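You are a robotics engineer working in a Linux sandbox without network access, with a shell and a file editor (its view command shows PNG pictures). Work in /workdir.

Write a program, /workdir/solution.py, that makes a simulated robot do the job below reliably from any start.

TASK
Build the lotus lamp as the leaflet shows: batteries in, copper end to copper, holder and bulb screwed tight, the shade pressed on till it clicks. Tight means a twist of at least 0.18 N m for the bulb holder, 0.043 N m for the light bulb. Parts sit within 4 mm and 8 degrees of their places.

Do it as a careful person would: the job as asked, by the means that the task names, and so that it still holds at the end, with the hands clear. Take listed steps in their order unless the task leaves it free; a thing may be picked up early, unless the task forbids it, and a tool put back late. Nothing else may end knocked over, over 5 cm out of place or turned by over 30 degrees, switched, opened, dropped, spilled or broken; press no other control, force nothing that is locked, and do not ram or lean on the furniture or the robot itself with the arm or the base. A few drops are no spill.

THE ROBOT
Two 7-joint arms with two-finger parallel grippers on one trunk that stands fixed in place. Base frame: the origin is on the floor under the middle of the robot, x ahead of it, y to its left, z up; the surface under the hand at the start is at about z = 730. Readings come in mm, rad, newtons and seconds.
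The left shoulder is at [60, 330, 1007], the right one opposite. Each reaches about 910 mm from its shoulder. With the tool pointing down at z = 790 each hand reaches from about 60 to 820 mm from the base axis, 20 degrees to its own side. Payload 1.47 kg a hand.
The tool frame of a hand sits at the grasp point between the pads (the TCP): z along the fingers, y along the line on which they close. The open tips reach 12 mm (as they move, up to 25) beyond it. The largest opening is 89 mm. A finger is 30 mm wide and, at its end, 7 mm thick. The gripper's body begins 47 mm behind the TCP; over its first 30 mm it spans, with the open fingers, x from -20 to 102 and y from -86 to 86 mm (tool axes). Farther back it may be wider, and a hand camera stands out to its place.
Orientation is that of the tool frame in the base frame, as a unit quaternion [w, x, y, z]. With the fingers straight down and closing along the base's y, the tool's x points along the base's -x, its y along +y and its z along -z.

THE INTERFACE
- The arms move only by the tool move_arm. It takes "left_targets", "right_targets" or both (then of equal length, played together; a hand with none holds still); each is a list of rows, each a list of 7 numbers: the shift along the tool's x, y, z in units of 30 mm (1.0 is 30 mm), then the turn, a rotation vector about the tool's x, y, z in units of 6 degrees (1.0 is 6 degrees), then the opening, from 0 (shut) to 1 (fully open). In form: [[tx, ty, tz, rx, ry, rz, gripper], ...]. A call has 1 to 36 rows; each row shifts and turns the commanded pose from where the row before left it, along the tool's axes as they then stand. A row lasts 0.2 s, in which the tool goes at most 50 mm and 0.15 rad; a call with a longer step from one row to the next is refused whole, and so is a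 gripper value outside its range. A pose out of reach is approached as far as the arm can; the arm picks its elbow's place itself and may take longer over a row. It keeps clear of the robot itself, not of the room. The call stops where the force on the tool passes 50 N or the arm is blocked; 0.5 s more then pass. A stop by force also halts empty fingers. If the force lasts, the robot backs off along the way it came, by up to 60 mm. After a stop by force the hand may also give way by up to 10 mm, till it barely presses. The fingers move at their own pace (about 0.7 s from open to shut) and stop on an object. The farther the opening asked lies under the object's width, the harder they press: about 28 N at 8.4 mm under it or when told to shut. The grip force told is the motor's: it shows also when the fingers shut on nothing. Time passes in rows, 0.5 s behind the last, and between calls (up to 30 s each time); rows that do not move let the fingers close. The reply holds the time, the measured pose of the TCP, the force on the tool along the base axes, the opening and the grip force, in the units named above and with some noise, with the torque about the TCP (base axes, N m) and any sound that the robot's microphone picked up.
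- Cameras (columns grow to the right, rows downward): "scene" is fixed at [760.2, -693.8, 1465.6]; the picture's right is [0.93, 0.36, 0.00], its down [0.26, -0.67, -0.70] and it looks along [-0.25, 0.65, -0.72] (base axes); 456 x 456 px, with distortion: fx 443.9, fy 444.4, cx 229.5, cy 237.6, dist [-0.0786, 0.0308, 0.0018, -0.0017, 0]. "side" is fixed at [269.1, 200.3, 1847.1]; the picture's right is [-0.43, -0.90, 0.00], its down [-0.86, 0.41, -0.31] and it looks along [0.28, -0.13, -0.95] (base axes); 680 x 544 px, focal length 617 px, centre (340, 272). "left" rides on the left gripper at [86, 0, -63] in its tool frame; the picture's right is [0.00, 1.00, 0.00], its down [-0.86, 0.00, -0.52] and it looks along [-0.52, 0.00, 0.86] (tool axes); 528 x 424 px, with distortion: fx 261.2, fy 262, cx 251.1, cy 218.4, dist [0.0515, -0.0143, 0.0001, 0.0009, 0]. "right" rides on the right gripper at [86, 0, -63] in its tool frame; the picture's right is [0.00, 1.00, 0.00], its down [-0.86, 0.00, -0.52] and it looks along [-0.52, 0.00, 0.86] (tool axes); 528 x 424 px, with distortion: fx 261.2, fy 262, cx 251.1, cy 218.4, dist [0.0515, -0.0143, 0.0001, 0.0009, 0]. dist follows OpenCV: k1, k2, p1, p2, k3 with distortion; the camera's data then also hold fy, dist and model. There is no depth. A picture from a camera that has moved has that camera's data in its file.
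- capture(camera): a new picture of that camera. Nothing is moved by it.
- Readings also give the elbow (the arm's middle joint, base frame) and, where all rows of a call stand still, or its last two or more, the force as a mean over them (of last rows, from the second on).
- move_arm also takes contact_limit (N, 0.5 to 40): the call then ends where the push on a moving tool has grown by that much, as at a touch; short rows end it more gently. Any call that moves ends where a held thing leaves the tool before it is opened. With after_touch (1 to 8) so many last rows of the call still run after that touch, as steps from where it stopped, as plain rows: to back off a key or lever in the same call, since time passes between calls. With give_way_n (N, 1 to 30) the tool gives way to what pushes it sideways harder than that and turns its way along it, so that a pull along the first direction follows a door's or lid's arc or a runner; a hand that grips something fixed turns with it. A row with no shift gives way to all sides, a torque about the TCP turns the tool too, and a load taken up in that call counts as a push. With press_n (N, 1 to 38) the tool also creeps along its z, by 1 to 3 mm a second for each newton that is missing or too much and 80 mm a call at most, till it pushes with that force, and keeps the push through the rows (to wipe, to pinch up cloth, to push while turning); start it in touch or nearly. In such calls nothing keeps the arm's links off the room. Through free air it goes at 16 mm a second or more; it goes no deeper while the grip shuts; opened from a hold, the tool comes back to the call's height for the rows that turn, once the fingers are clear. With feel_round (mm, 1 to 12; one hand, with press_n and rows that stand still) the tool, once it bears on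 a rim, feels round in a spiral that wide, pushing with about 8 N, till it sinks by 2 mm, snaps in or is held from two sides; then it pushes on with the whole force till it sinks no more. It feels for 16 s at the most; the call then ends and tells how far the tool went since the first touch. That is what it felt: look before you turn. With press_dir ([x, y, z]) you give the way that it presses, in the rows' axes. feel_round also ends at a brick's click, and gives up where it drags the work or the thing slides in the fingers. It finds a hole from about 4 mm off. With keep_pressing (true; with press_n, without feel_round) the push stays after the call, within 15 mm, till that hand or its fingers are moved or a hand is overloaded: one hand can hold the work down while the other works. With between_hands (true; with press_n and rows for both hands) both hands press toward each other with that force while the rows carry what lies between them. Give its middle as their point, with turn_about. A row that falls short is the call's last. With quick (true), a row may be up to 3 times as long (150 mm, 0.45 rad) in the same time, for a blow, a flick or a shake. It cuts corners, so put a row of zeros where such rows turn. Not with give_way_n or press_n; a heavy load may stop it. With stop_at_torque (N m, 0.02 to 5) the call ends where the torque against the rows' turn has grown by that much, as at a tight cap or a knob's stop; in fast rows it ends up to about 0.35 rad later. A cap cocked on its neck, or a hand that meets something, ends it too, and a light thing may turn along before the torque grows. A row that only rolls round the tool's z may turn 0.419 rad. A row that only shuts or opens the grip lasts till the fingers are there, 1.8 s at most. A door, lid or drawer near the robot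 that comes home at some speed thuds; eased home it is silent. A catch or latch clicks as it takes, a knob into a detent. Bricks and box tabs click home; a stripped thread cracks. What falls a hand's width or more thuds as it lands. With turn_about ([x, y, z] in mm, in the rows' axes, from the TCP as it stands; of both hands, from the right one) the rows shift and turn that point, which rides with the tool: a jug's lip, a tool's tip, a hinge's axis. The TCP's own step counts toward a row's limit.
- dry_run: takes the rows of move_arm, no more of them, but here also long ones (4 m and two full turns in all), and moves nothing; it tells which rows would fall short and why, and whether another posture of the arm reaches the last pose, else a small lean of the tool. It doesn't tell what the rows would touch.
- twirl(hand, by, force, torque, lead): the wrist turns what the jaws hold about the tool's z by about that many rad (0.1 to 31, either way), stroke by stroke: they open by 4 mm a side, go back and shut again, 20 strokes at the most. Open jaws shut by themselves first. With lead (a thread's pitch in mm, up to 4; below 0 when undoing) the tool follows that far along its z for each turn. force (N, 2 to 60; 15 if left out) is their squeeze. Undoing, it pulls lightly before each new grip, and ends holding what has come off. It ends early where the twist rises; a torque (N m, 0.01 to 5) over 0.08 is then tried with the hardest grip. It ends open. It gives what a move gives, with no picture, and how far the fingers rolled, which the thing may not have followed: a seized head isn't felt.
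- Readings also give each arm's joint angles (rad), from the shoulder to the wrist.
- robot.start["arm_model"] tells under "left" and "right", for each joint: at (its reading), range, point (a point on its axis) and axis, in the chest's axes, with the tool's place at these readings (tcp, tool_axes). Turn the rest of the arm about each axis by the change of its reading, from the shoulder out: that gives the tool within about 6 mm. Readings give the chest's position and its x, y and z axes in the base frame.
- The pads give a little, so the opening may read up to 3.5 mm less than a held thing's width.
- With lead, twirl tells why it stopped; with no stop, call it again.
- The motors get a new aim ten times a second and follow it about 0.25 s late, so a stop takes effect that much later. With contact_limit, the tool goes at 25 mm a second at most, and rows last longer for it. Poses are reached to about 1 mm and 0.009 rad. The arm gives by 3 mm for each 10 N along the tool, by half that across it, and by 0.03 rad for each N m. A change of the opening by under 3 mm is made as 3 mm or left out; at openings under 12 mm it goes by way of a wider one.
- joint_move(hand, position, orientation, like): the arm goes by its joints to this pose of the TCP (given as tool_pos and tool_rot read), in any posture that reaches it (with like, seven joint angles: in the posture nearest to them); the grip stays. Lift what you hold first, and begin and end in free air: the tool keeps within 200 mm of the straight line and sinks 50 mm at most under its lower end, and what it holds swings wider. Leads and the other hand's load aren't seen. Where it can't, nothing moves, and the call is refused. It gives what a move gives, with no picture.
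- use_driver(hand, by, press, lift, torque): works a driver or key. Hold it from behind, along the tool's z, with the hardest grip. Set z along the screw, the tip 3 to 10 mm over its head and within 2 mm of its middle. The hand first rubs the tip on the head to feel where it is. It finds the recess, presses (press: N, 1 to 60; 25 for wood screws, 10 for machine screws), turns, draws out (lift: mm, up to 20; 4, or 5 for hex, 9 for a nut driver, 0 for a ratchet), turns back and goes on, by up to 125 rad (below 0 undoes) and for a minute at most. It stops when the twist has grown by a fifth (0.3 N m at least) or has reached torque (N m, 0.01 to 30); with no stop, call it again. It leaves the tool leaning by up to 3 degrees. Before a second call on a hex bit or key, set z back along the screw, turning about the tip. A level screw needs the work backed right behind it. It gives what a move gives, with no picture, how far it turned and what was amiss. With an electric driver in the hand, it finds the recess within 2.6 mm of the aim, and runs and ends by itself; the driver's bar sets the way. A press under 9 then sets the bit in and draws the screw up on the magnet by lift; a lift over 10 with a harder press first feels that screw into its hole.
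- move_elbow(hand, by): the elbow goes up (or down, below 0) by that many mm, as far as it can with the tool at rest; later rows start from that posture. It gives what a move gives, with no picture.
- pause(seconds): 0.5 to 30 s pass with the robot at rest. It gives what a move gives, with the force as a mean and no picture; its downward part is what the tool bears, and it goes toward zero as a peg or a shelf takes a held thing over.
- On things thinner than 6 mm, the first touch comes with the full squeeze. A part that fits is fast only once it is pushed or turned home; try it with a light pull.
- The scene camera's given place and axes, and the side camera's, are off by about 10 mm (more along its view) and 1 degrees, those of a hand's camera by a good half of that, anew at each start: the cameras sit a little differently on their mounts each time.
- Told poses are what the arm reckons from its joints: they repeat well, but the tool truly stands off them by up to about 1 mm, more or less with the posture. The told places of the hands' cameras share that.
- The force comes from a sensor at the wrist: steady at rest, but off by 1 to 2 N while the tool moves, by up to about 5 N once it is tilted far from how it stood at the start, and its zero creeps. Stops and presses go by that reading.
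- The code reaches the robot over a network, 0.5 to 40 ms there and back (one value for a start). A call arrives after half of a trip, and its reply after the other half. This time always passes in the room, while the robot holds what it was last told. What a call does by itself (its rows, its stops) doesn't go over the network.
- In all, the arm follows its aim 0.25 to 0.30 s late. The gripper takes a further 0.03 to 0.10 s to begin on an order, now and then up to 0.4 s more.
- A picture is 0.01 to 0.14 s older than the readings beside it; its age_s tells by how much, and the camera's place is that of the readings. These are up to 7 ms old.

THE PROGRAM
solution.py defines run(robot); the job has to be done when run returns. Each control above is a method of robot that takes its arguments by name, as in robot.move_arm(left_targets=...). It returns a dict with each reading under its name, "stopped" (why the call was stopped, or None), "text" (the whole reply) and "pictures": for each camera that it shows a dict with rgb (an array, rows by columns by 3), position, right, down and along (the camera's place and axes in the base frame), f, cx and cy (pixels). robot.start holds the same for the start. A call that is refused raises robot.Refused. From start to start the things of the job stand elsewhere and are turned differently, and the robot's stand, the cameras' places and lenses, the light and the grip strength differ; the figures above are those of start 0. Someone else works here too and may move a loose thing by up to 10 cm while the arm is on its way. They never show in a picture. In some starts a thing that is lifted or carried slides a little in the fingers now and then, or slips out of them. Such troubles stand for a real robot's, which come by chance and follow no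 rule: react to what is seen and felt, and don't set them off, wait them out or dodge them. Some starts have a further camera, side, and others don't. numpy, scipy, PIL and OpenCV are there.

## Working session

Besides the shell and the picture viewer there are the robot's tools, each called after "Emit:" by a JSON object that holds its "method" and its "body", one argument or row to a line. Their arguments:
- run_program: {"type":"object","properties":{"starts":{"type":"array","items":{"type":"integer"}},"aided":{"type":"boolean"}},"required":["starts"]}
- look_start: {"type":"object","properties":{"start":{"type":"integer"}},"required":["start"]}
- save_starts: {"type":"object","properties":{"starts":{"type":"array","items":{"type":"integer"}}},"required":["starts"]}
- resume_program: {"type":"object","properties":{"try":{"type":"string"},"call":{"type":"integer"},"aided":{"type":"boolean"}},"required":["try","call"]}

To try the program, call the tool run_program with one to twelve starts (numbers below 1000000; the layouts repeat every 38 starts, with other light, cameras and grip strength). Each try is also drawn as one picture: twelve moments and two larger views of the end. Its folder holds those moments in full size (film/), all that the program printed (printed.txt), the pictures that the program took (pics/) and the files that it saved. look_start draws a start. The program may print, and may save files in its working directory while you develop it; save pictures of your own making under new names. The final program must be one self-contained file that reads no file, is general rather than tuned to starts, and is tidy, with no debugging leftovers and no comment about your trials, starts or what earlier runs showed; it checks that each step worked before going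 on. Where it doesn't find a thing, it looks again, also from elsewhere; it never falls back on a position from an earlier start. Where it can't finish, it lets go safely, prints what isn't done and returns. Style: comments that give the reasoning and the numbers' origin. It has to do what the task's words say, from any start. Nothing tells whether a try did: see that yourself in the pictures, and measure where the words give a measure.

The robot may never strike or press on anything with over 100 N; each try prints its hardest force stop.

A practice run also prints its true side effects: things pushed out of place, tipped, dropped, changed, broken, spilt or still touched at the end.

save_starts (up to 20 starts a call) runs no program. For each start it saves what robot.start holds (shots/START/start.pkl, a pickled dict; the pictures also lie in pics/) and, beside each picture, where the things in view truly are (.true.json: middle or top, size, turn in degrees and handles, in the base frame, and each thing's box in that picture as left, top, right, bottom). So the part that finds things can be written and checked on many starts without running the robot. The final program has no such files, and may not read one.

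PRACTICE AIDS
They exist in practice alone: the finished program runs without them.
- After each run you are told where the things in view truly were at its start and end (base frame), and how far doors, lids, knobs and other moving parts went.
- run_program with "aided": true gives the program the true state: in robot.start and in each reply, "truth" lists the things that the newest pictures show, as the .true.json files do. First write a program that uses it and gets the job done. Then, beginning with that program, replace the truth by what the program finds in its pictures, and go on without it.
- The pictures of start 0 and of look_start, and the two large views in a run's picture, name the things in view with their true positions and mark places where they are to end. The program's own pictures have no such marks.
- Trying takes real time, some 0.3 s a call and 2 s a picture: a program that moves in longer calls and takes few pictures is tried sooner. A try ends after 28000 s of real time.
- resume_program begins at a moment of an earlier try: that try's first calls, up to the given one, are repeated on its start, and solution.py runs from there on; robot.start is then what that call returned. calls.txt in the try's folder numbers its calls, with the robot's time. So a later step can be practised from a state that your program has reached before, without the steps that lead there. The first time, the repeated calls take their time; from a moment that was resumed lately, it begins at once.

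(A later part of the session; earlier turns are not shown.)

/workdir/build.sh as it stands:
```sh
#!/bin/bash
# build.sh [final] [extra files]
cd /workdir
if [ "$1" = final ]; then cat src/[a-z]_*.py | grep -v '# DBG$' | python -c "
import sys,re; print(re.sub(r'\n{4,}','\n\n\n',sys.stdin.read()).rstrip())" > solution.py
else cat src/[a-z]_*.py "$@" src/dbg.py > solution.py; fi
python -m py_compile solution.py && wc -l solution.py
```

```bash
cd /workdir && for f in $(grep -l "held thing left" runs/03[4-9]*/printed.txt runs/0[45]*/printed.txt); do echo "$(dirname $f | sed 's/runs\///'): $(grep 'held thing left' $f | sed -E 's/^At ([^:]*):.*/\1/' | tr '\n' ';') => $(tail -1 $f | cut -c1-60) [$(wc -l < $f)]"; done
```

```text
034_start104: the stamen crown at 206 mm; => At the light bulb at 236 mm: the light bulb has moved. [6]
035_start124: the shade at 236 mm; => Not done: the shade at 236 mm, pressing the shade home. [6]
035_start125: the stem sleeve at 110 mm; => The lamp is built. [2]
035_start137: the first battery;the stem sleeve at 110 mm; => At the light bulb at 236 mm: the light bulb is not where it  [6]
035_start151: the spacer at 181 mm;the light bulb at 236 mm; => The lamp is built. [3]
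036_start116: the foot cover at 14 mm; => Not done: the spacer at 181 mm, the small petal tier at 190  [8]
036_start162: the spacer at 181 mm; => The lamp is built. [3]
038_start191: the first battery;the small petal tier at 190 mm; => The lamp is built. [3]
038_start195: the small petal tier at 190 mm; => The lamp is built. [4]
038_start203: the first battery; => The lamp is built. [3]
038_start210: the spacer at 181 mm; => Not done: the spacer at 181 mm, the small petal tier at 190  [9]
038_start214: the foot cover at 14 mm; => The lamp is built. [2]
038_start216: the foot cover at 14 mm;the foot cover at 14 mm; => The lamp is built. [3]
040_start201: the stem sleeve at 82 mm;the shade at 236 mm; => The lamp is built. [5]
040_start223: the foot cover at 14 mm; => The lamp is built. [4]
044_start230: the spacer at 156 mm; => The lamp is built. [2]
044_start234: the stem sleeve at 82 mm;the stamen crown at 206 mm; => The lamp is built. [6]
044_start239: the stem sleeve at 54 mm;the stem sleeve at 54 mm; => Not done: the stem sleeve at 110 mm, the calyx at 126 mm, th [15]
050_start234: the first battery; => The lamp is built. [2]
050_start239: the stem sleeve at 54 mm; => The lamp is built. [2]
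052_start257: the spacer at 181 mm;the shade at 236 mm; => Not done: the shade at 236 mm, pressing the shade home. [10]
```

```bash
cd /workdir && ./build.sh
```

```text
2136 solution.py
```

Emit:
{"method": "run_program", "body": {
  "starts": [248,251,258,260,261,262,263,264,265,266,267,268]
}}

```text
start 248: the program ran to its end; ended at 1280 s after 720 calls; force stops 0; side effects: none; picture: runs/053_start248/film.png
truly, at the start (base frame, mm): lamp foot middle [571.0, 13.0, 844.0], turned 109.0 degrees; battery middle [390.0, -169.0, 743.0], turned -90.0 degrees; battery middle [390.0, -234.0, 743.0], turned -90.0 degrees; foot cover middle [657.0, -455.0, 754.0], turned 49.0 degrees; stem sleeve middle [341.0, -422.0, 744.0], turned -111.0 degrees; leaf pair middle [640.0, -160.0, 743.0], turned -116.0 degrees; stem sleeve middle [328.0, -310.0, 738.0], turned -8.0 degrees; leaf pair middle [550.0, -220.0, 743.0], turned -90.0 degrees; stem sleeve middle [463.0, -184.0, 744.0], turned -82.0 degrees; calyx middle [458.0, 259.0, 743.0], turned -94.0 degrees; large petal tier middle [602.0, 402.0, 752.0], turned 95.0 degrees; spacer middle [395.0, 299.0, 740.0], turned 99.0 degrees; medium petal tier middle [619.0, 195.0, 757.0], turned -94.0 degrees; spacer middle [391.0, 129.0, 739.0], turned -26.0 degrees; small petal tier middle [425.0, 424.0, 758.0], turned 51.0 degrees; stamen crown middle [486.0, 168.0, 741.0], turned 89.0 degrees
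truly, at the end (base frame, mm): lamp foot middle [465.0, -16.0, 844.0], turned 38.0 degrees; battery middle [484.0, -1.0, 751.0], turned 38.0 degrees; battery middle [445.0, -31.0, 751.0], turned -142.0 degrees; foot cover middle [465.0, -17.0, 764.0], turned 116.0 degrees; stem sleeve middle [464.0, -16.0, 848.0], turned 17.0 degrees; leaf pair middle [464.0, -16.0, 835.0], turned -173.0 degrees; stem sleeve middle [464.0, -16.0, 820.0], turned 82.0 degrees; leaf pair middle [464.0, -16.0, 807.0], turned 99.0 degrees; stem sleeve middle [464.0, -16.0, 792.0], turned 35.0 degrees; calyx middle [462.0, -18.0, 863.0], turned -139.0 degrees; large petal tier middle [464.0, -16.0, 885.0], turned -22.0 degrees; spacer middle [465.0, -16.0, 915.0], turned 23.0 degrees; medium petal tier middle [464.0, -16.0, 915.0], turned -169.0 degrees; spacer middle [464.0, -16.0, 890.0], turned -40.0 degrees; small petal tier middle [464.0, -16.0, 942.0], turned -22.0 degrees; stamen crown middle [464.0, -16.0, 941.0], turned 34.0 degrees
The lamp is built.

start 251: the program ran to its end; ended at 1899 s after 1043 calls; force stops 0; side effects: none; picture: runs/053_start251/film.png
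truly, at the start (base frame, mm): lamp foot middle [584.0, 175.0, 844.0], turned -47.0 degrees; battery middle [503.0, 29.0, 743.0], turned -89.0 degrees; battery middle [504.0, -36.0, 743.0], turned -89.0 degrees; foot cover middle [682.0, -257.0, 756.0], turned -176.0 degrees; stem sleeve middle [686.0, -128.0, 744.0], turned -10.0 degrees; leaf pair middle [769.0, -62.0, 743.0], turned -50.0 degrees; stem sleeve middle [565.0, -248.0, 744.0], turned -131.0 degrees; leaf pair middle [663.0, -20.0, 743.0], turned -89.0 degrees; stem sleeve middle [558.0, -62.0, 744.0], turned -55.0 degrees; calyx middle [552.0, 454.0, 743.0], turned -93.0 degrees; large petal tier middle [737.0, 544.0, 752.0], turned -68.0 degrees; spacer middle [599.0, 601.0, 740.0], turned -133.0 degrees; medium petal tier middle [649.0, 335.0, 757.0], turned 178.0 degrees; spacer middle [589.0, 656.0, 739.0], turned 158.0 degrees; small petal tier middle [500.0, 627.0, 758.0], turned -172.0 degrees; stamen crown middle [431.0, 333.0, 739.0], turned 125.0 degrees
truly, at the end (base frame, mm): lamp foot middle [616.0, 135.0, 844.0], turned -6.0 degrees; battery middle [591.0, 138.0, 751.0], turned 174.0 degrees; battery middle [641.0, 132.0, 751.0], turned -6.0 degrees; foot cover middle [615.0, 135.0, 764.0], turned -102.0 degrees; stem sleeve middle [615.0, 135.0, 820.0], turned 118.0 degrees; leaf pair middle [615.0, 135.0, 835.0], turned 143.0 degrees; stem sleeve middle [615.0, 135.0, 848.0], turned -36.0 degrees; leaf pair middle [615.0, 135.0, 807.0], turned -127.0 degrees; stem sleeve middle [615.0, 135.0, 792.0], turned 140.0 degrees; calyx middle [612.0, 133.0, 863.0], turned -150.0 degrees; large petal tier middle [615.0, 135.0, 885.0], turned 173.0 degrees; spacer middle [615.0, 135.0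, 890.0], turned 140.0 degrees; medium petal tier middle [616.0, 135.0, 915.0], turned 84.0 degrees; spacer middle [616.0, 135.0, 915.0], turned -2.0 degrees; small petal tier middle [616.0, 135.0, 942.0], turned 110.0 degrees; stamen crown middle [615.0, 135.0, 941.0], turned 43.0 degrees
At the light bulb at 236 mm: there is no way to grip the light bulb.
At the light bulb at 236 mm: there is no way to grip the light bulb.
At the light bulb at 236 mm: there is no way to grip the light bulb.
At the light bulb at 236 mm: the left hand cannot get there.
There is no way to grip the lamp, so it stays where it is.
The lamp is built.

start 258: the program ran to its end; ended at 1261 s after 719 calls; force stops 0; side effects: none; picture: runs/053_start258/film.png
truly, at the start (base frame, mm): lamp foot middle [512.0, 49.0, 844.0], turned 132.0 degrees; battery middle [340.0, -119.0, 743.0], turned -90.0 degrees; battery middle [340.0, -184.0, 743.0], turned -90.0 degrees; foot cover middle [590.0, -413.0, 754.0], turned 127.0 degrees; stem sleeve middle [319.0, -337.0, 744.0], turned 62.0 degrees; leaf pair middle [619.0, -181.0, 741.0], turned 111.0 degrees; stem sleeve middle [280.0, -148.0, 738.0], turned 108.0 degrees; leaf pair middle [500.0, -170.0, 743.0], turned -90.0 degrees; stem sleeve middle [372.0, -313.0, 744.0], turned 164.0 degrees; calyx middle [321.0, 323.0, 743.0], turned 84.0 degrees; large petal tier middle [539.0, 488.0, 752.0], turned -71.0 degrees; spacer middle [406.0, 372.0, 740.0], turned -25.0 degrees; medium petal tier middle [594.0, 253.0, 757.0], turned 22.0 degrees; spacer middle [310.0, 194.0, 740.0], turned -3.0 degrees; small petal tier middle [366.0, 479.0, 758.0], turned -95.0 degrees; stamen crown middle [363.0, 169.0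, 741.0], turned 22.0 degrees
truly, at the end (base frame, mm): lamp foot middle [473.0, 48.0, 844.0], turned 144.0 degrees; battery middle [452.0, 62.0, 751.0], turned 144.0 degrees; battery middle [493.0, 33.0, 751.0], turned -36.0 degrees; foot cover middle [473.0, 48.0, 764.0], turned -150.0 degrees; stem sleeve middle [473.0, 48.0, 848.0], turned -162.0 degrees; leaf pair middle [473.0, 48.0, 835.0], turned -66.0 degrees; stem sleeve middle [473.0, 48.0, 792.0], turned -161.0 degrees; leaf pair middle [473.0, 48.0, 807.0], turned 25.0 degrees; stem sleeve middle [473.0, 48.0, 820.0], turned -21.0 degrees; calyx middle [471.0, 51.0, 863.0], turned 108.0 degrees; large petal tier middle [473.0, 48.0, 885.0], turned -156.0 degrees; spacer middle [473.0, 48.0, 915.0], turned -123.0 degrees; medium petal tier middle [473.0, 48.0, 915.0], turned -67.0 degrees; spacer middle [472.0, 48.0, 890.0], turned -74.0 degrees; small petal tier middle [472.0, 48.0, 942.0], turned 145.0 degrees; stamen crown middle [472.0, 48.0, 941.0], turned -75.0 degrees
The lamp is built.

start 260: the program ran to its end; ended at 1318 s after 725 calls; force stops 0; side effects: none; picture: runs/053_start260/film.png
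truly, at the start (base frame, mm): lamp foot middle [473.0, 148.0, 844.0], turned 5.0 degrees; battery middle [348.0, -15.0, 743.0], turned -92.0 degrees; battery middle [346.0, -80.0, 743.0], turned -92.0 degrees; foot cover middle [622.0, -272.0, 755.0], turned -106.0 degrees; stem sleeve middle [634.0, -58.0, 738.0], turned -97.0 degrees; leaf pair middle [621.0, -129.0, 742.0], turned 164.0 degrees; stem sleeve middle [577.0, -13.0, 744.0], turned 45.0 degrees; leaf pair middle [506.0, -72.0, 743.0], turned -92.0 degrees; stem sleeve middle [409.0, -140.0, 744.0], turned 165.0 degrees; calyx middle [391.0, 404.0, 743.0], turned -86.0 degrees; large petal tier middle [538.0, 538.0, 752.0], turned -81.0 degrees; spacer middle [307.0, 475.0, 740.0], turned -83.0 degrees; medium petal tier middle [576.0, 322.0, 757.0], turned 100.0 degrees; spacer middle [297.0, 312.0, 740.0], turned -99.0 degrees; small petal tier middle [312.0, 556.0, 758.0], turned -81.0 degrees; stamen crown middle [297.0, 411.0, 741.0], turned -139.0 degrees
truly, at the end (base frame, mm): lamp foot middle [431.0, 91.0, 844.0], turned -30.0 degrees; battery middle [452.0, 79.0, 751.0], turned -30.0 degrees; battery middle [409.0, 105.0, 751.0], turned 150.0 degrees; foot cover middle [431.0, 92.0, 764.0], turned -51.0 degrees; stem sleeve middle [431.0, 92.0, 848.0], turned -28.0 degrees; leaf pair middle [431.0, 92.0, 835.0], turned -59.0 degrees; stem sleeve middle [431.0, 92.0, 792.0], turned -126.0 degrees; leaf pair middle [431.0, 92.0, 807.0], turned -151.0 degrees; stem sleeve middle [431.0, 92.0, 820.0], turned -86.0 degrees; calyx middle [428.0, 93.0, 863.0], turned 150.0 degrees; large petal tier middle [431.0, 92.0, 885.0], turned 148.0 degrees; spacer middle [431.0, 92.0, 915.0],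 turned 147.0 degrees; medium petal tier middle [431.0, 92.0, 915.0], turned 1.0 degrees; spacer middle [431.0, 92.0, 890.0], turned 169.0 degrees; small petal tier middle [431.0, 92.0, 942.0], turned 150.0 degrees; stamen crown middle [430.0, 91.0, 941.0], turned 92.0 degrees
The lamp is built.

start 261: the program ran to its end; ended at 1310 s after 719 calls; force stops 1, the hardest at 50 N; side effects: none; picture: runs/053_start261/film.png
truly, at the start (base frame, mm): lamp foot middle [556.0, 61.0, 844.0], turned 138.0 degrees; battery middle [490.0, -119.0, 743.0], turned -90.0 degrees; battery middle [490.0, -184.0, 743.0], turned -90.0 degrees; foot cover middle [628.0, -413.0, 756.0], turned 167.0 degrees; stem sleeve middle [496.0, -309.0, 744.0], turned 6.0 degrees; leaf pair middle [770.0, -174.0, 741.0], turned -53.0 degrees; stem sleeve middle [427.0, -307.0, 738.0], turned 127.0 degrees; leaf pair middle [638.0, -297.0, 743.0], turned -2.0 degrees; stem sleeve middle [574.0, -188.0, 744.0], turned -79.0 degrees; calyx middle [545.0, 302.0, 743.0], turned -90.0 degrees; large petal tier middle [670.0, 494.0, 752.0], turned 53.0 degrees; spacer middle [617.0, 295.0, 740.0], turned -30.0 degrees; medium petal tier middle [775.0, 186.0, 753.0], turned 151.0 degrees; spacer middle [604.0, 177.0, 740.0], turned 162.0 degrees; small petal tier middle [501.0, 402.0, 758.0], turned 82.0 degrees; stamen crown middle [462.0, 261.0, 741.0], turned 2.0 degrees
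truly, at the end (base frame, mm): lamp foot middle [486.0, 105.0, 844.0], turned 152.0 degrees; battery middle [465.0, 117.0, 751.0], turned 152.0 degrees; battery middle [509.0, 92.0, 751.0], turned -28.0 degrees; foot cover middle [486.0, 105.0, 764.0], turned -107.0 degrees; stem sleeve middle [487.0, 105.0, 820.0], turned -162.0 degrees; leaf pair middle [486.0, 104.0, 807.0], turned 32.0 degrees; stem sleeve middle [487.0, 105.0, 848.0], turned -152.0 degrees; leaf pair middle [487.0, 105.0, 835.0], turned 118.0 degrees; stem sleeve middle [487.0, 105.0, 792.0], turned -16.0 degrees; calyx middle [483.0, 105.0, 863.0], turned -175.0 degrees; large petal tier middle [487.0, 105.0, 885.0], turned -30.0 degrees; spacer middle [486.0, 104.0, 915.0], turned -111.0 degrees; medium petal tier middle [486.0, 105.0, 915.0], turned 57.0 degrees; spacer middle [486.0, 105.0, 890.0], turned 113.0 degrees; small petal tier middle [486.0, 104.0, 942.0], turned -26.0 degrees; stamen crown middle [487.0, 104.0, 941.0], turned -75.0 degrees
The lamp is built.

start 262: the program ran to its end; ended at 1367 s after 780 calls; force stops 0; side effects: none; picture: runs/053_start262/film.png
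truly, at the start (base frame, mm): lamp foot middle [686.0, 90.0, 844.0], turned -147.0 degrees; battery middle [489.0, -63.0, 743.0], turned -87.0 degrees; battery middle [492.0, -128.0, 743.0], turned -87.0 degrees; foot cover middle [765.0, -305.0, 755.0], turned -68.0 degrees; stem sleeve middle [489.0, -170.0, 744.0], turned 80.0 degrees; leaf pair middle [756.0, -108.0, 743.0], turned -113.0 degrees; stem sleeve middle [569.0, -162.0, 744.0], turned -99.0 degrees; leaf pair middle [651.0, -106.0, 743.0], turned -87.0 degrees; stem sleeve middle [637.0, -225.0, 744.0], turned -60.0 degrees; calyx middle [577.0, 346.0, 743.0], turned -91.0 degrees; large petal tier middle [755.0, 481.0, 752.0], turned 163.0 degrees; spacer middle [497.0, 361.0, 740.0], turned -91.0 degrees; medium petal tier middle [749.0, 279.0, 757.0], turned 123.0 degrees; spacer middle [435.0, 261.0, 734.0], turned -102.0 degrees; small petal tier middle [589.0, 485.0, 758.0], turned 81.0 degrees; stamen crown middle [561.0, 217.0, 741.0], turned -27.0 degrees
truly, at the end (base frame, mm): lamp foot middle [499.0, 85.0, 844.0], turned 148.0 degrees; battery middle [520.0, 72.0, 751.0], turned -32.0 degrees; battery middle [478.0, 99.0, 751.0], turned 148.0 degrees; foot cover middle [499.0, 85.0, 764.0], turned -50.0 degrees; stem sleeve middle [499.0, 85.0, 792.0], turned -158.0 degrees; leaf pair middle [498.0, 84.0, 835.0], turned -68.0 degrees; stem sleeve middle [499.0, 85.0, 820.0], turned -34.0 degrees; leaf pair middle [499.0, 84.0, 807.0], turned 25.0 degrees; stem sleeve middle [498.0, 84.0, 848.0], turned 34.0 degrees; calyx middle [496.0, 83.0, 863.0], turned -147.0 degrees; large petal tier middle [499.0, 85.0, 885.0], turned 85.0 degrees; spacer middle [498.0, 85.0, 915.0],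 turned 175.0 degrees; medium petal tier middle [499.0, 85.0, 915.0], turned 51.0 degrees; spacer middle [499.0, 86.0, 890.0], turned -176.0 degrees; small petal tier middle [498.0, 85.0, 942.0], turned -38.0 degrees; stamen crown middle [498.0, 85.0, 941.0], turned -107.0 degrees
At the leaf pair at 70 mm: the leaf pair is not to be seen on the lamp.
The lamp is built.

start 263: the program ran to its end; ended at 1362 s after 778 calls; force stops 0; side effects: none; picture: runs/053_start263/film.png
truly, at the start (base frame, mm): lamp foot middle [729.0, 20.0, 844.0], turned -13.0 degrees; battery middle [559.0, -128.0, 743.0], turned -90.0 degrees; battery middle [559.0, -193.0, 743.0], turned -90.0 degrees; foot cover middle [809.0, -407.0, 754.0], turned 66.0 degrees; stem sleeve middle [639.0, -248.0, 744.0], turned -43.0 degrees; leaf pair middle [794.0, -177.0, 743.0], turned -90.0 degrees; stem sleeve middle [624.0, -331.0, 744.0], turned 42.0 degrees; leaf pair middle [719.0, -178.0, 743.0], turned -90.0 degrees; stem sleeve middle [555.0, -81.0, 741.0], turned -74.0 degrees; calyx middle [601.0, 294.0, 743.0], turned -91.0 degrees; large petal tier middle [741.0, 453.0, 752.0], turned -63.0 degrees; spacer middle [522.0, 310.0, 740.0], turned -91.0 degrees; medium petal tier middle [770.0, 222.0, 757.0], turned -16.0 degrees; spacer middle [503.0, 358.0, 740.0], turned -59.0 degrees; small petal tier middle [529.0, 472.0, 758.0], turned 135.0 degrees; stamen crown middle [514.0, 184.0, 741.0], turned -1.0 degrees
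truly, at the end (base frame, mm): lamp foot middle [534.0, -6.0, 844.0], turned -26.0 degrees; battery middle [512.0, 5.0, 751.0], turned 154.0 degrees; battery middle [556.0, -18.0, 751.0], turned -26.0 degrees; foot cover middle [534.0, -7.0, 764.0], turned -139.0 degrees; stem sleeve middle [534.0, -7.0, 820.0], turned 155.0 degrees; leaf pair middle [534.0, -6.0, 835.0], turned -55.0 degrees; stem sleeve middle [534.0, -6.0, 848.0], turned 125.0 degrees; leaf pair middle [534.0, -6.0, 807.0], turned -145.0 degrees; stem sleeve middle [534.0, -6.0, 792.0], turned 117.0 degrees; calyx middle [531.0, -7.0, 863.0], turned -169.0 degrees; large petal tier middle [534.0, -6.0, 885.0], turned -145.0 degrees; spacer middle [535.0, -6.0, 890.0], turned -178.0 degrees; medium petal tier middle [534.0, -6.0, 915.0], turned -116.0 degrees; spacer middle [534.0, -6.0, 915.0], turned -155.0 degrees; small petal tier middle [534.0, -6.0, 942.0], turned 32.0 degrees; stamen crown middle [534.0, -7.0, 941.0], turned -66.0 degrees
At the stamen crown at 206 mm: the left hand cannot get there.
The lamp is built.

start 264: the program ran to its end; ended at 1193 s after 689 calls; force stops 0; side effects: none; picture: runs/053_start264/film.png
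truly, at the start (base frame, mm): lamp foot middle [519.0, 144.0, 844.0], turned 169.0 degrees; battery middle [437.0, -30.0, 743.0], turned -96.0 degrees; battery middle [430.0, -94.0, 743.0], turned -96.0 degrees; foot cover middle [655.0, -307.0, 755.0], turned -138.0 degrees; stem sleeve middle [507.0, -4.0, 744.0], turned 82.0 degrees; leaf pair middle [666.0, -37.0, 743.0], turned 83.0 degrees; stem sleeve middle [377.0, -224.0, 744.0], turned 97.0 degrees; leaf pair middle [591.0, -97.0, 743.0], turned -96.0 degrees; stem sleeve middle [393.0, -139.0, 744.0], turned -164.0 degrees; calyx middle [469.0, 394.0, 743.0], turned -34.0 degrees; large petal tier middle [648.0, 566.0, 752.0], turned -179.0 degrees; spacer middle [488.0, 501.0, 740.0], turned -103.0 degrees; medium petal tier middle [610.0, 337.0, 757.0], turned 14.0 degrees; spacer middle [326.0, 511.0, 734.0], turned -10.0 degrees; small petal tier middle [414.0, 582.0, 758.0], turned -130.0 degrees; stamen crown middle [402.0, 298.0, 741.0], turned -70.0 degrees
truly, at the end (base frame, mm): lamp foot middle [432.0, 91.0, 844.0], turned 159.0 degrees; battery middle [409.0, 101.0, 751.0], turned 159.0 degrees; battery middle [454.0, 82.0, 751.0], turned -21.0 degrees; foot cover middle [433.0, 91.0, 764.0], turned -70.0 degrees; stem sleeve middle [432.0, 91.0, 792.0], turned -115.0 degrees; leaf pair middle [433.0, 92.0, 835.0], turned 127.0 degrees; stem sleeve middle [432.0, 92.0, 848.0], turned 153.0 degrees; leaf pair middle [433.0, 92.0, 807.0], turned 38.0 degrees; stem sleeve middle [432.0, 92.0, 820.0], turned -47.0 degrees; calyx middle [432.0, 88.0, 863.0], turned -93.0 degrees; large petal tier middle [432.0, 92.0, 885.0], turned 96.0 degrees; spacer middle [432.0, 92.0, 890.0], turned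 156.0 degrees; medium petal tier middle [432.0, 92.0, 915.0], turned -53.0 degrees; spacer middle [432.0, 92.0, 915.0], turned -121.0 degrees; small petal tier middle [432.0, 92.0, 942.0], turned 98.0 degrees; stamen crown middle [432.0, 92.0, 941.0], turned 159.0 degrees
The lamp is built.

start 265: the program ran to its end; ended at 1277 s after 700 calls; force stops 0; side effects: none; picture: runs/053_start265/film.png
truly, at the start (base frame, mm): lamp foot middle [626.0, 19.0, 844.0], turned -82.0 degrees; battery middle [490.0, -169.0, 743.0], turned -90.0 degrees; battery middle [490.0, -234.0, 743.0], turned -90.0 degrees; foot cover middle [719.0, -353.0, 756.0], turned -7.0 degrees; stem sleeve middle [458.0, -370.0, 744.0], turned -35.0 degrees; leaf pair middle [768.0, -156.0, 741.0], turned 101.0 degrees; stem sleeve middle [429.0, -143.0, 738.0], turned -41.0 degrees; leaf pair middle [647.0, -189.0, 743.0], turned 95.0 degrees; stem sleeve middle [426.0, -185.0, 738.0], turned -140.0 degrees; calyx middle [599.0, 256.0, 743.0], turned 2.0 degrees; large petal tier middle [673.0, 428.0, 752.0], turned 84.0 degrees; spacer middle [467.0, 287.0, 740.0], turned -40.0 degrees; medium petal tier middle [758.0, 222.0, 757.0], turned 103.0 degrees; spacer middle [491.0, 116.0, 739.0], turned 119.0 degrees; small petal tier middle [496.0, 434.0, 758.0], turned 4.0 degrees; stamen crown middle [616.0, 164.0, 741.0], turned -75.0 degrees
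truly, at the end (base frame, mm): lamp foot middle [497.0, -23.0, 844.0], turned -145.0 degrees; battery middle [518.0, -10.0, 751.0], turned 35.0 degrees; battery middle [477.0, -37.0, 751.0], turned -145.0 degrees; foot cover middle [498.0, -23.0, 764.0], turned 48.0 degrees; stem sleeve middle [497.0, -23.0, 848.0], turned 83.0 degrees; leaf pair middle [497.0, -23.0, 835.0], turned -172.0 degrees; stem sleeve middle [497.0, -23.0, 792.0], turned 82.0 degrees; leaf pair middle [497.0, -23.0, 807.0], turned -85.0 degrees; stem sleeve middle [497.0, -23.0, 820.0], turned -50.0 degrees; calyx middle [499.0, -27.0, 863.0], turned -69.0 degrees; large petal tier middle [497.0, -23.0, 885.0], turned -27.0 degrees; spacer middle [497.0, -23.0, 915.0], turned -114.0 degrees; medium petal tier middle [497.0, -24.0, 915.0], turned 6.0 degrees; spacer middle [497.0, -23.0, 890.0], turned -72.0 degrees; small petal tier middle [497.0, -23.0, 942.0], turned -86.0 degrees; stamen crown middle [497.0, -23.0, 941.0], turned -141.0 degrees
The lamp is built.

start 266: the program ran to its end; ended at 1193 s after 712 calls; force stops 1, the hardest at 50 N; side effects: none; picture: runs/053_start266/film.png
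truly, at the start (base frame, mm): lamp foot middle [555.0, 79.0, 844.0], turned 114.0 degrees; battery middle [384.0, -119.0, 743.0], turned -78.0 degrees; battery middle [397.0, -182.0, 743.0], turned -78.0 degrees; foot cover middle [619.0, -357.0, 756.0], turned 93.0 degrees; stem sleeve middle [601.0, -263.0, 744.0], turned 143.0 degrees; leaf pair middle [657.0, -90.0, 743.0], turned 23.0 degrees; stem sleeve middle [452.0, -219.0, 744.0], turned -13.0 degrees; leaf pair middle [667.0, -179.0, 743.0], turned -168.0 degrees; stem sleeve middle [606.0, -17.0, 738.0], turned -177.0 degrees; calyx middle [466.0, 348.0, 743.0], turned 173.0 degrees; large petal tier middle [658.0, 482.0, 752.0], turned -62.0 degrees; spacer middle [508.0, 541.0, 740.0], turned 50.0 degrees; medium petal tier middle [593.0, 257.0, 757.0], turned 151.0 degrees; spacer middle [377.0, 260.0, 740.0], turned -16.0 degrees; small petal tier middle [368.0, 474.0, 758.0], turned -39.0 degrees; stamen crown middle [460.0, 267.0, 741.0], turned -97.0 degrees
truly, at the end (base frame, mm): lamp foot middle [439.0, 75.0, 844.0], turned 141.0 degrees; battery middle [419.0, 92.0, 751.0], turned 141.0 degrees; battery middle [458.0, 59.0, 751.0], turned -39.0 degrees; foot cover middle [439.0, 76.0, 764.0], turned 163.0 degrees; stem sleeve middle [438.0, 75.0, 848.0], turned -146.0 degrees; leaf pair middle [439.0, 76.0, 807.0], turned 20.0 degrees; stem sleeve middle [439.0, 75.0, 820.0], turned 87.0 degrees; leaf pair middle [439.0, 75.0, 835.0], turned -70.0 degrees; stem sleeve middle [439.0, 75.0, 792.0], turned 153.0 degrees; calyx middle [438.0, 79.0, 863.0], turned 103.0 degrees; large petal tier middle [439.0, 76.0, 885.0], turned -159.0 degrees; spacer middle [439.0, 76.0, 915.0], turned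 -68.0 degrees; medium petal tier middle [438.0, 75.0, 915.0], turned 51.0 degrees; spacer middle [438.0, 75.0, 890.0], turned -96.0 degrees; small petal tier middle [438.0, 76.0, 942.0], turned -162.0 degrees; stamen crown middle [438.0, 75.0, 941.0], turned -177.0 degrees
The lamp is built.

start 267: the program ran to its end; ended at 1292 s after 721 calls; force stops 0; side effects: none; picture: runs/053_start267/film.png
truly, at the start (base frame, mm): lamp foot middle [589.0, 160.0, 844.0], turned 88.0 degrees; battery middle [528.0, 7.0, 743.0], turned -92.0 degrees; battery middle [527.0, -58.0, 743.0], turned -92.0 degrees; foot cover middle [737.0, -210.0, 756.0], turned 180.0 degrees; stem sleeve middle [628.0, -13.0, 744.0], turned 23.0 degrees; leaf pair middle [768.0, -58.0, 743.0], turned 124.0 degrees; stem sleeve middle [546.0, -250.0, 744.0], turned -107.0 degrees; leaf pair middle [687.0, -49.0, 743.0], turned -92.0 degrees; stem sleeve middle [617.0, -278.0, 744.0], turned -152.0 degrees; calyx middle [567.0, 393.0, 743.0], turned -87.0 degrees; large petal tier middle [766.0, 549.0, 752.0], turned -176.0 degrees; spacer middle [612.0, 579.0, 740.0], turned 82.0 degrees; medium petal tier middle [710.0, 340.0, 757.0], turned -87.0 degrees; spacer middle [556.0, 293.0, 740.0], turned -55.0 degrees; small petal tier middle [521.0, 538.0, 758.0], turned -114.0 degrees; stamen crown middle [455.0, 261.0, 738.0], turned 102.0 degrees
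truly, at the end (base frame, mm): lamp foot middle [484.0, 129.0, 844.0], turned 150.0 degrees; battery middle [463.0, 142.0, 751.0], turned 150.0 degrees; battery middle [506.0, 117.0, 751.0], turned -30.0 degrees; foot cover middle [484.0, 130.0, 764.0], turned -152.0 degrees; stem sleeve middle [484.0, 130.0, 792.0], turned -115.0 degrees; leaf pair middle [484.0, 130.0, 835.0], turned -60.0 degrees; stem sleeve middle [484.0, 130.0, 820.0], turned 42.0 degrees; leaf pair middle [483.0, 130.0, 807.0], turned -151.0 degrees; stem sleeve middle [484.0, 130.0, 848.0], turned -55.0 degrees; calyx middle [480.0, 130.0, 863.0], turned -176.0 degrees; large petal tier middle [483.0, 130.0, 885.0], turned 89.0 degrees; spacer middle [483.0, 129.0, 915.0], turned -19.0 degrees; medium petal tier middle [483.0, 130.0, 915.0], turned -180.0 degrees; spacer middle [483.0, 130.0, 890.0], turned -147.0 degrees; small petal tier middle [483.0, 130.0, 942.0], turned 152.0 degrees; stamen crown middle [483.0, 130.0, 941.0], turned 29.0 degrees
The lamp is built.

start 268: the program ran to its end; ended at 1420 s after 770 calls; force stops 0; side effects: none; picture: runs/053_start268/film.png
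truly, at the start (base frame, mm): lamp foot middle [664.0, 141.0, 844.0], turned -68.0 degrees; battery middle [463.0, -3.0, 743.0], turned -94.0 degrees; battery middle [458.0, -68.0, 743.0], turned -94.0 degrees; foot cover middle [573.0, -247.0, 756.0], turned 46.0 degrees; stem sleeve middle [578.0, 12.0, 744.0], turned 121.0 degrees; leaf pair middle [721.0, -96.0, 743.0], turned 103.0 degrees; stem sleeve middle [499.0, 30.0, 744.0], turned -131.0 degrees; leaf pair middle [589.0, -103.0, 743.0], turned -19.0 degrees; stem sleeve middle [428.0, -202.0, 744.0], turned 80.0 degrees; calyx middle [508.0, 407.0, 743.0], turned -89.0 degrees; large petal tier middle [630.0, 561.0, 752.0], turned -12.0 degrees; spacer middle [468.0, 469.0, 740.0], turned 10.0 degrees; medium petal tier middle [653.0, 313.0, 757.0], turned -89.0 degrees; spacer middle [397.0, 490.0, 738.0], turned 152.0 degrees; small petal tier middle [437.0, 597.0, 758.0], turned 49.0 degrees; stamen crown middle [454.0, 319.0, 741.0], turned -170.0 degrees
truly, at the end (base frame, mm): lamp foot middle [438.0, 102.0, 844.0], turned -25.0 degrees; battery middle [415.0, 113.0, 751.0], turned 155.0 degrees; battery middle [460.0, 91.0, 751.0], turned -25.0 degrees; foot cover middle [438.0, 102.0, 764.0], turned 130.0 degrees; stem sleeve middle [439.0, 102.0, 820.0], turned -173.0 degrees; leaf pair middle [438.0, 102.0, 835.0], turned 125.0 degrees; stem sleeve middle [439.0, 102.0, 792.0], turned 158.0 degrees; leaf pair middle [438.0, 102.0, 807.0], turned 36.0 degrees; stem sleeve middle [439.0, 102.0, 848.0], turned -149.0 degrees; calyx middle [435.0, 101.0, 863.0], turned -171.0 degrees; large petal tier middle [438.0, 102.0, 885.0], turned -145.0 degrees; spacer middle [438.0, 102.0, 890.0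], turned -93.0 degrees; medium petal tier middle [438.0, 102.0, 915.0], turned -176.0 degrees; spacer middle [438.0, 102.0, 915.0], turned 109.0 degrees; small petal tier middle [438.0, 102.0, 942.0], turned -89.0 degrees; stamen crown middle [438.0, 102.0, 941.0], turned 104.0 degrees
The lamp is built.
```

```bash
cd /workdir; for s in 261 266; do echo "--- $s"; grep -n -E "HEARD|leant" runs/053_start$s/log.txt | cut -c1-260; sed -n '/pressing the shade/,$p' runs/053_start$s/log.txt | cut -c1-200; done
```

```text
--- 261
47:    HEARD stops so far: 1, the hardest at 50 N | stopped in row 1 (left hand): the force on the tool passed its limit at 50 N (the readings are from after the stop); the commanded pose is now the measured one [-0.4  1.4  1.9] [461.1 129.9 776.9]
347:    HEARD heard: snap | stops so far: 1, the hardest at 50 N [-2.4 -1.5 16.9] [ 487.7  105.6 1049.8]
349:    HEARD stops so far: 1, the hardest at 50 N | stopped in row 3 (right hand): the held thing left the tool; the commanded pose is now the measured one [-0.3  0.4  2.4] [ 488.   104.1 1051.9]
== pressing the shade home at 1283 s, call 698, real 3791
    lamp 0.69 [486.97 104.4  730.  ] 61.2 [ 0.26 -0.14]
    press 1051.6 [-0.5  1.   4.1] 
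    press 1051.5 [-0.6  0.3  6.7] 
    press 1051.3 [-1.1  0.3  9.4] 
    press 1051.2 [-1.1  0.5 12.1] 
    press 1051.0 [-1.   0.3 13.4] 
    press 1050.8 [-0.6  0.1 15.5] 
    HEARD heard: snap | stops so far: 1, the hardest at 50 N [-2.4 -1.5 16.9] [ 487.7  105.6 1049.8]
    press 1049.8 [-2.4 -1.5 16.9] heard: snap
    HEARD stops so far: 1, the hardest at 50 N | stopped in row 3 (right hand): the held thing left the tool; the commanded pose is now the measured one [-0.3  0.4  2.4] [ 488.   104.1 1051.9]
    SEAT shade 0.92 [1.   0.2  0.44] [-0.44 -0.91 -0.02]
end 1310 s, call 719, real 3894
--- 266
47:    HEARD stops so far: 1, the hardest at 50 N | stopped in row 1 (left hand): the force on the tool passed its limit at 50 N (the readings are from after the stop); the commanded pose is now the measured one [0.1 1.  2.5] [418.  100.9 775.8]
341:    HEARD heard: snap | stops so far: 1, the hardest at 50 N [-2.9 -1.8 26. ] [ 439.8   75.9 1046.4]
343:    HEARD stops so far: 1, the hardest at 50 N | stopped in row 3 (right hand): the held thing left the tool; the commanded pose is now the measured one [0.2 0.6 0.3] [ 437.6   76.1 1052.2]
== pressing the shade home at 1160 s, call 686, real 3027
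    lamp 0.64 [438.39  76.17 729.99] 50.6 [0.03 0.01]
    press 1051.9 [0.5 0.8 2.2] 
    press 1051.6 [0.9 0.3 5.4] 
    press 1051.5 [0.2 0.1 8.4] 
    press 1051.3 [-0.5 -0.7 11.8] 
    press 1051.0 [-1.1 -1.1 14.6] 
    press 1050.9 [-1.3 -1.4 16.3] 
    press 1050.8 [-0.9 -0.6 19.2] 
    press 1050.5 [-1.5 -0.9 22.4] 
    press 1050.3 [-1.7 -0.4 25.1] 
    press 1050.1 [-1.7 -1.  28. ] 
    HEARD heard: snap | stops so far: 1, the hardest at 50 N [-2.9 -1.8 26. ] [ 439.8   75.9 1046.4]
    press 1046.4 [-2.9 -1.8 26. ] heard: snap
    HEARD stops so far: 1, the hardest at 50 N | stopped in row 3 (right hand): the held thing left the tool; the commanded pose is now the measured one [0.2 0.6 0.3] [ 437.6   76.1 1052.2]
    SEAT shade 0.88 [ 0.15 -0.53 -0.35] [ 0.09 -1.08  0.09]
      stage right [ 94.  30. -68.  75.  27.  93. -17.] [ 64.  13. -48.  85.  19.  90. -12.] [ 515.  -91. 1090.]
end 1193 s, call 712, real 3142
```

```bash
cd /workdir && echo "--- 262"; grep -n -B32 -A25 "TROUBLE" runs/053_start262/log.txt | cut -c1-190; echo "--- 263"; grep -n -B28 -A6 "TROUBLE" runs/053_start263/log.txt | cut -c1-300
```

```text
--- 262
81-    down to 12.5 beside [0.03 0.4 ]
82-    SEAT foot cover 0.64 [ 0.07 -0.06 -1.17] [ 0.14 -0.09 -0.  ]
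83-    skew [ 0.64 -0.99 -1.53]
84-== the stem sleeve at 54 mm at 311 s, call 180, real 601
85-    inspect 0.91 [ 488.06 -169.59  742.87] [-0.01 -0.01  1.  ] [ 0.37  0.66 -0.15]
86-    cost 19.6
87-    grasp right [ 493.01 -167.02  766.03] [-0.56 -0.3  -0.77] 8 in part [-5.54 -2.02 31.08] [ 0.6   0.22 -0.77]
88-    last look 0.85 [-0.28 -0.03  0.66]
89-    gap 18.1 28.0 [-0.1  0.7 -1.7]
90-    lamp 0.72 [483.95  78.12 730.  ] -125.2 [-0.02  0.  ]
91-    in hand 0.84 [ 1.1  -0.07 -0.41] [ 0.26  3.16 -0.4 ] 18.1
92-    going to 216.0 False 215.6 [-0.3  0.3  0.2]
93-    going to 53.0 False 53.1 [ 0.3 -3.2  4.3]
94-    lamp 0.66 [484.14  77.86 730.  ] -125.2 [ 0.17 -0.26]
95-    down to 53.1 beside [0.23 0.04]
96-    SEAT stem sleeve 0.58 [ 0.24 -0.21  0.83] [ 0.06 -0.11  0.  ]
97-    skew [ 0.54 -1.44 -2.07]
98-== the leaf pair at 70 mm at 365 s, call 210, real 697
99-    inspect 0.93 [ 650.87 -105.12  741.41] [0.03 0.   1.  ] [0.25 0.67 1.05]
100-    other arm 35.70143993074629 33.14666155898233
101-    cost 35.7
102-    grasp right [647.85 -99.99 769.36] [ 0.17 -0.62 -0.77] 77 in part [ 5.31  3.5  33.86] [-0.63 -0.16 -0.76]
103-    last look 0.79 [-0.4   0.11 -0.32]
104-    gap 21.8 27.9 [-1.1  0.5 -0.8]
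105-    lamp 0.7 [483.99  78.21 730.  ] -125.2 [0.02 0.1 ]
106-    in hand 0.7 [-1.73 -0.02  0.51] [-3.8  -0.1   0.15] 21.8
107-    going to 216.0 False 215.6 [ 0.3 -0.4 -0.4]
108-    going to 69.0 True 128.6 [ 0.   0.  -0.4]
109-    going to 69.0 False 69.9 [ 0.3 -1.5  1.7]
110-    lamp 0.63 [483.94  78.15 730.  ] -125.2 [-0.03  0.03]
111-    down to 69.9 beside [ 0.38 -0.39]
112-    SEAT leaf pair 0.32 [ 0.08 -0.12 -0.29] [-0.03 -0.55 -3.7 ]
113:!! TROUBLE the leaf pair is not to be seen on the lamp ['put_on:1824', 'check_seat:1941']
114-== the leaf pair at 70 mm at 433 s, call 243, real 850
115-      stage right [-102.    6.  149.  118.  -24.   30. -149.] [ -83.   -8.  119.  103.  -19.   41. -119.] [ 575.   17. 1110.]
116-    lamp 0.24 [484.14  79.49 730.  ] -125.2 [0.17 1.38]
117-    SEARCHED 0.66 [498.34  85.12 730.  ] -125.2 [-0.  0.  1.]
118-   large petal tier [754.15 480.69 742.27] [0.01 0.01 1.  ] (0.77, 0.93)
119-   medium petal tier [747.64 279.15 741.53] [0.   0.01 1.  ] (0.69, 0.91)
120-   leaf pair [ 754.65 -107.14  740.32] [ 0.1  -0.04  0.99] (0.71, 0.92)
121-   calyx [575.88 349.66 741.49] [-0.04  0.01  1.  ] (0.4, 0.87)
122-   shade [ 480.5  -279.08  756.92] [-0.86 -0.49 -0.14] (0.65, 0.85)
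123-   bulb holder [ 437.2  -201.51  750.08] [-0.28 -0.01  0.96] (0.56, 0.87)
124-   stamen crown [560.22 218.02 740.3 ] [ 0.   -0.05  1.  ] (0.66, 0.95)
125-   stem sleeve [ 635.7  -224.47  741.7 ] [-0.01 -0.04 -1.  ] (0.63, 0.94)
126-   stem sleeve [ 568.52 -161.54  742.84] [-0.03  0.01 -1.  ] (0.6, 0.96)
127-   small petal tier [587.8  485.14 742.21] [-0.01  0.01  1.  ] (0.49, 0.91)
128-   light bulb [ 628.62 -293.87  747.44] [-0.8  -0.59 -0.03] (0.72, 0.81)
129-   spacer [495.54 361.55 740.2 ] [-0.09  0.02 -1.  ] (0.67, 0.92)
130-   spacer [433.56 261.49 733.46] [-0.06 -0.05 -1.  ] (0.32, 0.88)
131-   wooden ring [ 496.84 -217.81  741.09] [-0.05 -0.02  1.  ] (0.31, 0.67)
132-    lamp 0.69 [498.34  86.59 730.  ] -125.2 [-0.    1.47]
133-    skew [-0.18 -0.7  -1.48]
134-    SEAT leaf pair 0.86 [ 0.28  0.39 -0.8 ] [ 0.17 -0.41 13.07]
135-    grasp left [501.99  88.46 831.22] [-0.55 -0.34 -0.76] 59 in part [-4.01  0.49 32.04] [ 0.64 -0.08 -0.77]
136-    last look 0.71 [ 0.29 -1.32  1.09]
137-    gap 21.5 28.1 [-1.1  1.3  0.6]
138-    SEAT leaf pair 0.84 [ 0.66  0.52 -0.19] [-0.34 -1.26  1.67]
--- 263
305-      refused [array([ 378.,  458., 1088.]), array([514., 180., 940.]), array([514., 180., 807.])]
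306-      refused [array([ 378.,  458., 1088.]), array([460., 319., 940.]), array([514., 180., 940.]), array([514., 180., 807.])]
307-      refused [array([ 378.,  458., 1088.]), array([ 531.,   82., 1070.]), array([531.,  82., 802.]), array([514., 180., 807.])]
308-    NO ROUTE left [514.12 180.19 807.  ] [-21.6  -26.01  -0.29 121.93  -0.11  84.11   0.  ]
309-      refused [array([ 378.,  458., 1088.]), array([ 497.,  279., 1070.]), array([497., 279., 812.]), array([514., 180., 807.])]
310-      refused [array([514., 180., 807.])]
311-      refused [array([ 378.,  458., 1088.]), array([514., 180., 807.])]
312-      refused [array([ 378.,  458., 1088.]), array([514., 180., 807.])]
313-      refused [array([ 378.,  458., 1088.]), array([514., 180., 807.])]
314-      refused [array([ 378.,  458., 1088.]), array([514., 180., 807.])]
315-      refused [array([ 378.,  458., 1120.]), array([514., 180., 807.])]
316-      refused [array([514., 180., 860.]), array([514., 180., 807.])]
317-      refused [array([ 378.,  458., 1088.]), array([514., 180., 860.]), array([514., 180., 807.])]
318-      refused [array([ 378.,  458., 1088.]), array([460., 319., 860.]), array([514., 180., 860.]), array([514., 180., 807.])]
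319-      refused [array([ 514.,  180., 1070.]), array([514., 180., 807.])]
320-      refused [array([ 378.,  458., 1088.]), array([ 514.,  180., 1070.]), array([514., 180., 807.])]
321-      refused [array([ 378.,  458., 1088.]), array([ 460.,  319., 1070.]), array([ 514.,  180., 1070.]), array([514., 180., 807.])]
322-      refused [array([ 514.,  180., 1010.]), array([514., 180., 807.])]
323-      refused [array([ 378.,  458., 1088.]), array([ 514.,  180., 1010.]), array([514., 180., 807.])]
324-      refused [array([ 378.,  458., 1088.]), array([ 460.,  319., 1010.]), array([ 514.,  180., 1010.]), array([514., 180., 807.])]
325-      refused [array([ 514.,  180., 1120.]), array([514., 180., 807.])]
326-      refused [array([ 378.,  458., 1120.]), array([ 514.,  180., 1120.]), array([514., 180., 807.])]
327-      refused [array([ 378.,  458., 1120.]), array([ 460.,  319., 1120.]), array([ 514.,  180., 1120.]), array([514., 180., 807.])]
328-      refused [array([514., 180., 940.]), array([514., 180., 807.])]
329-      refused [array([ 378.,  458., 1088.]), array([514., 180., 940.]), array([514., 180., 807.])]
330-      refused [array([ 378.,  458., 1088.]), array([460., 319., 940.]), array([514., 180., 940.]), array([514., 180., 807.])]
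331-      refused [array([ 378.,  458., 1088.]), array([ 531.,   82., 1070.]), array([531.,  82., 802.]), array([514., 180., 807.])]
332-    NO ROUTE left [514.12 180.19 807.  ] [-21.6  -26.01  -0.29 121.93  -0.11  84.11   0.  ]
333:!! TROUBLE the left hand cannot get there ['put_on:1823', 'bring:1830', 'fetch:1483', 'grip:1495', 'travel:1361']
334-== the stamen crown at 206 mm at 861 s, call 546, real 1985
335-    lamp 0.6 [532.43  42.8  730.  ] 62.6 [ 0.51 -0.22]
336-   shade [ 489.27 -439.81  751.83] [-0.57  0.81  0.09] (0.72, 0.95)
337-   bulb holder [ 666.67 -405.41  751.02] [-0.02  0.02  1.  ] (0.5, 0.83)
338-   stamen crown [512.63 183.05 742.05] [0.03 0.02 1.  ] (0.68, 0.9)
339-   light bulb [ 512.38 -290.51  746.18] [ 0.98 -0.22  0.03] (0.81, 0.82)
```

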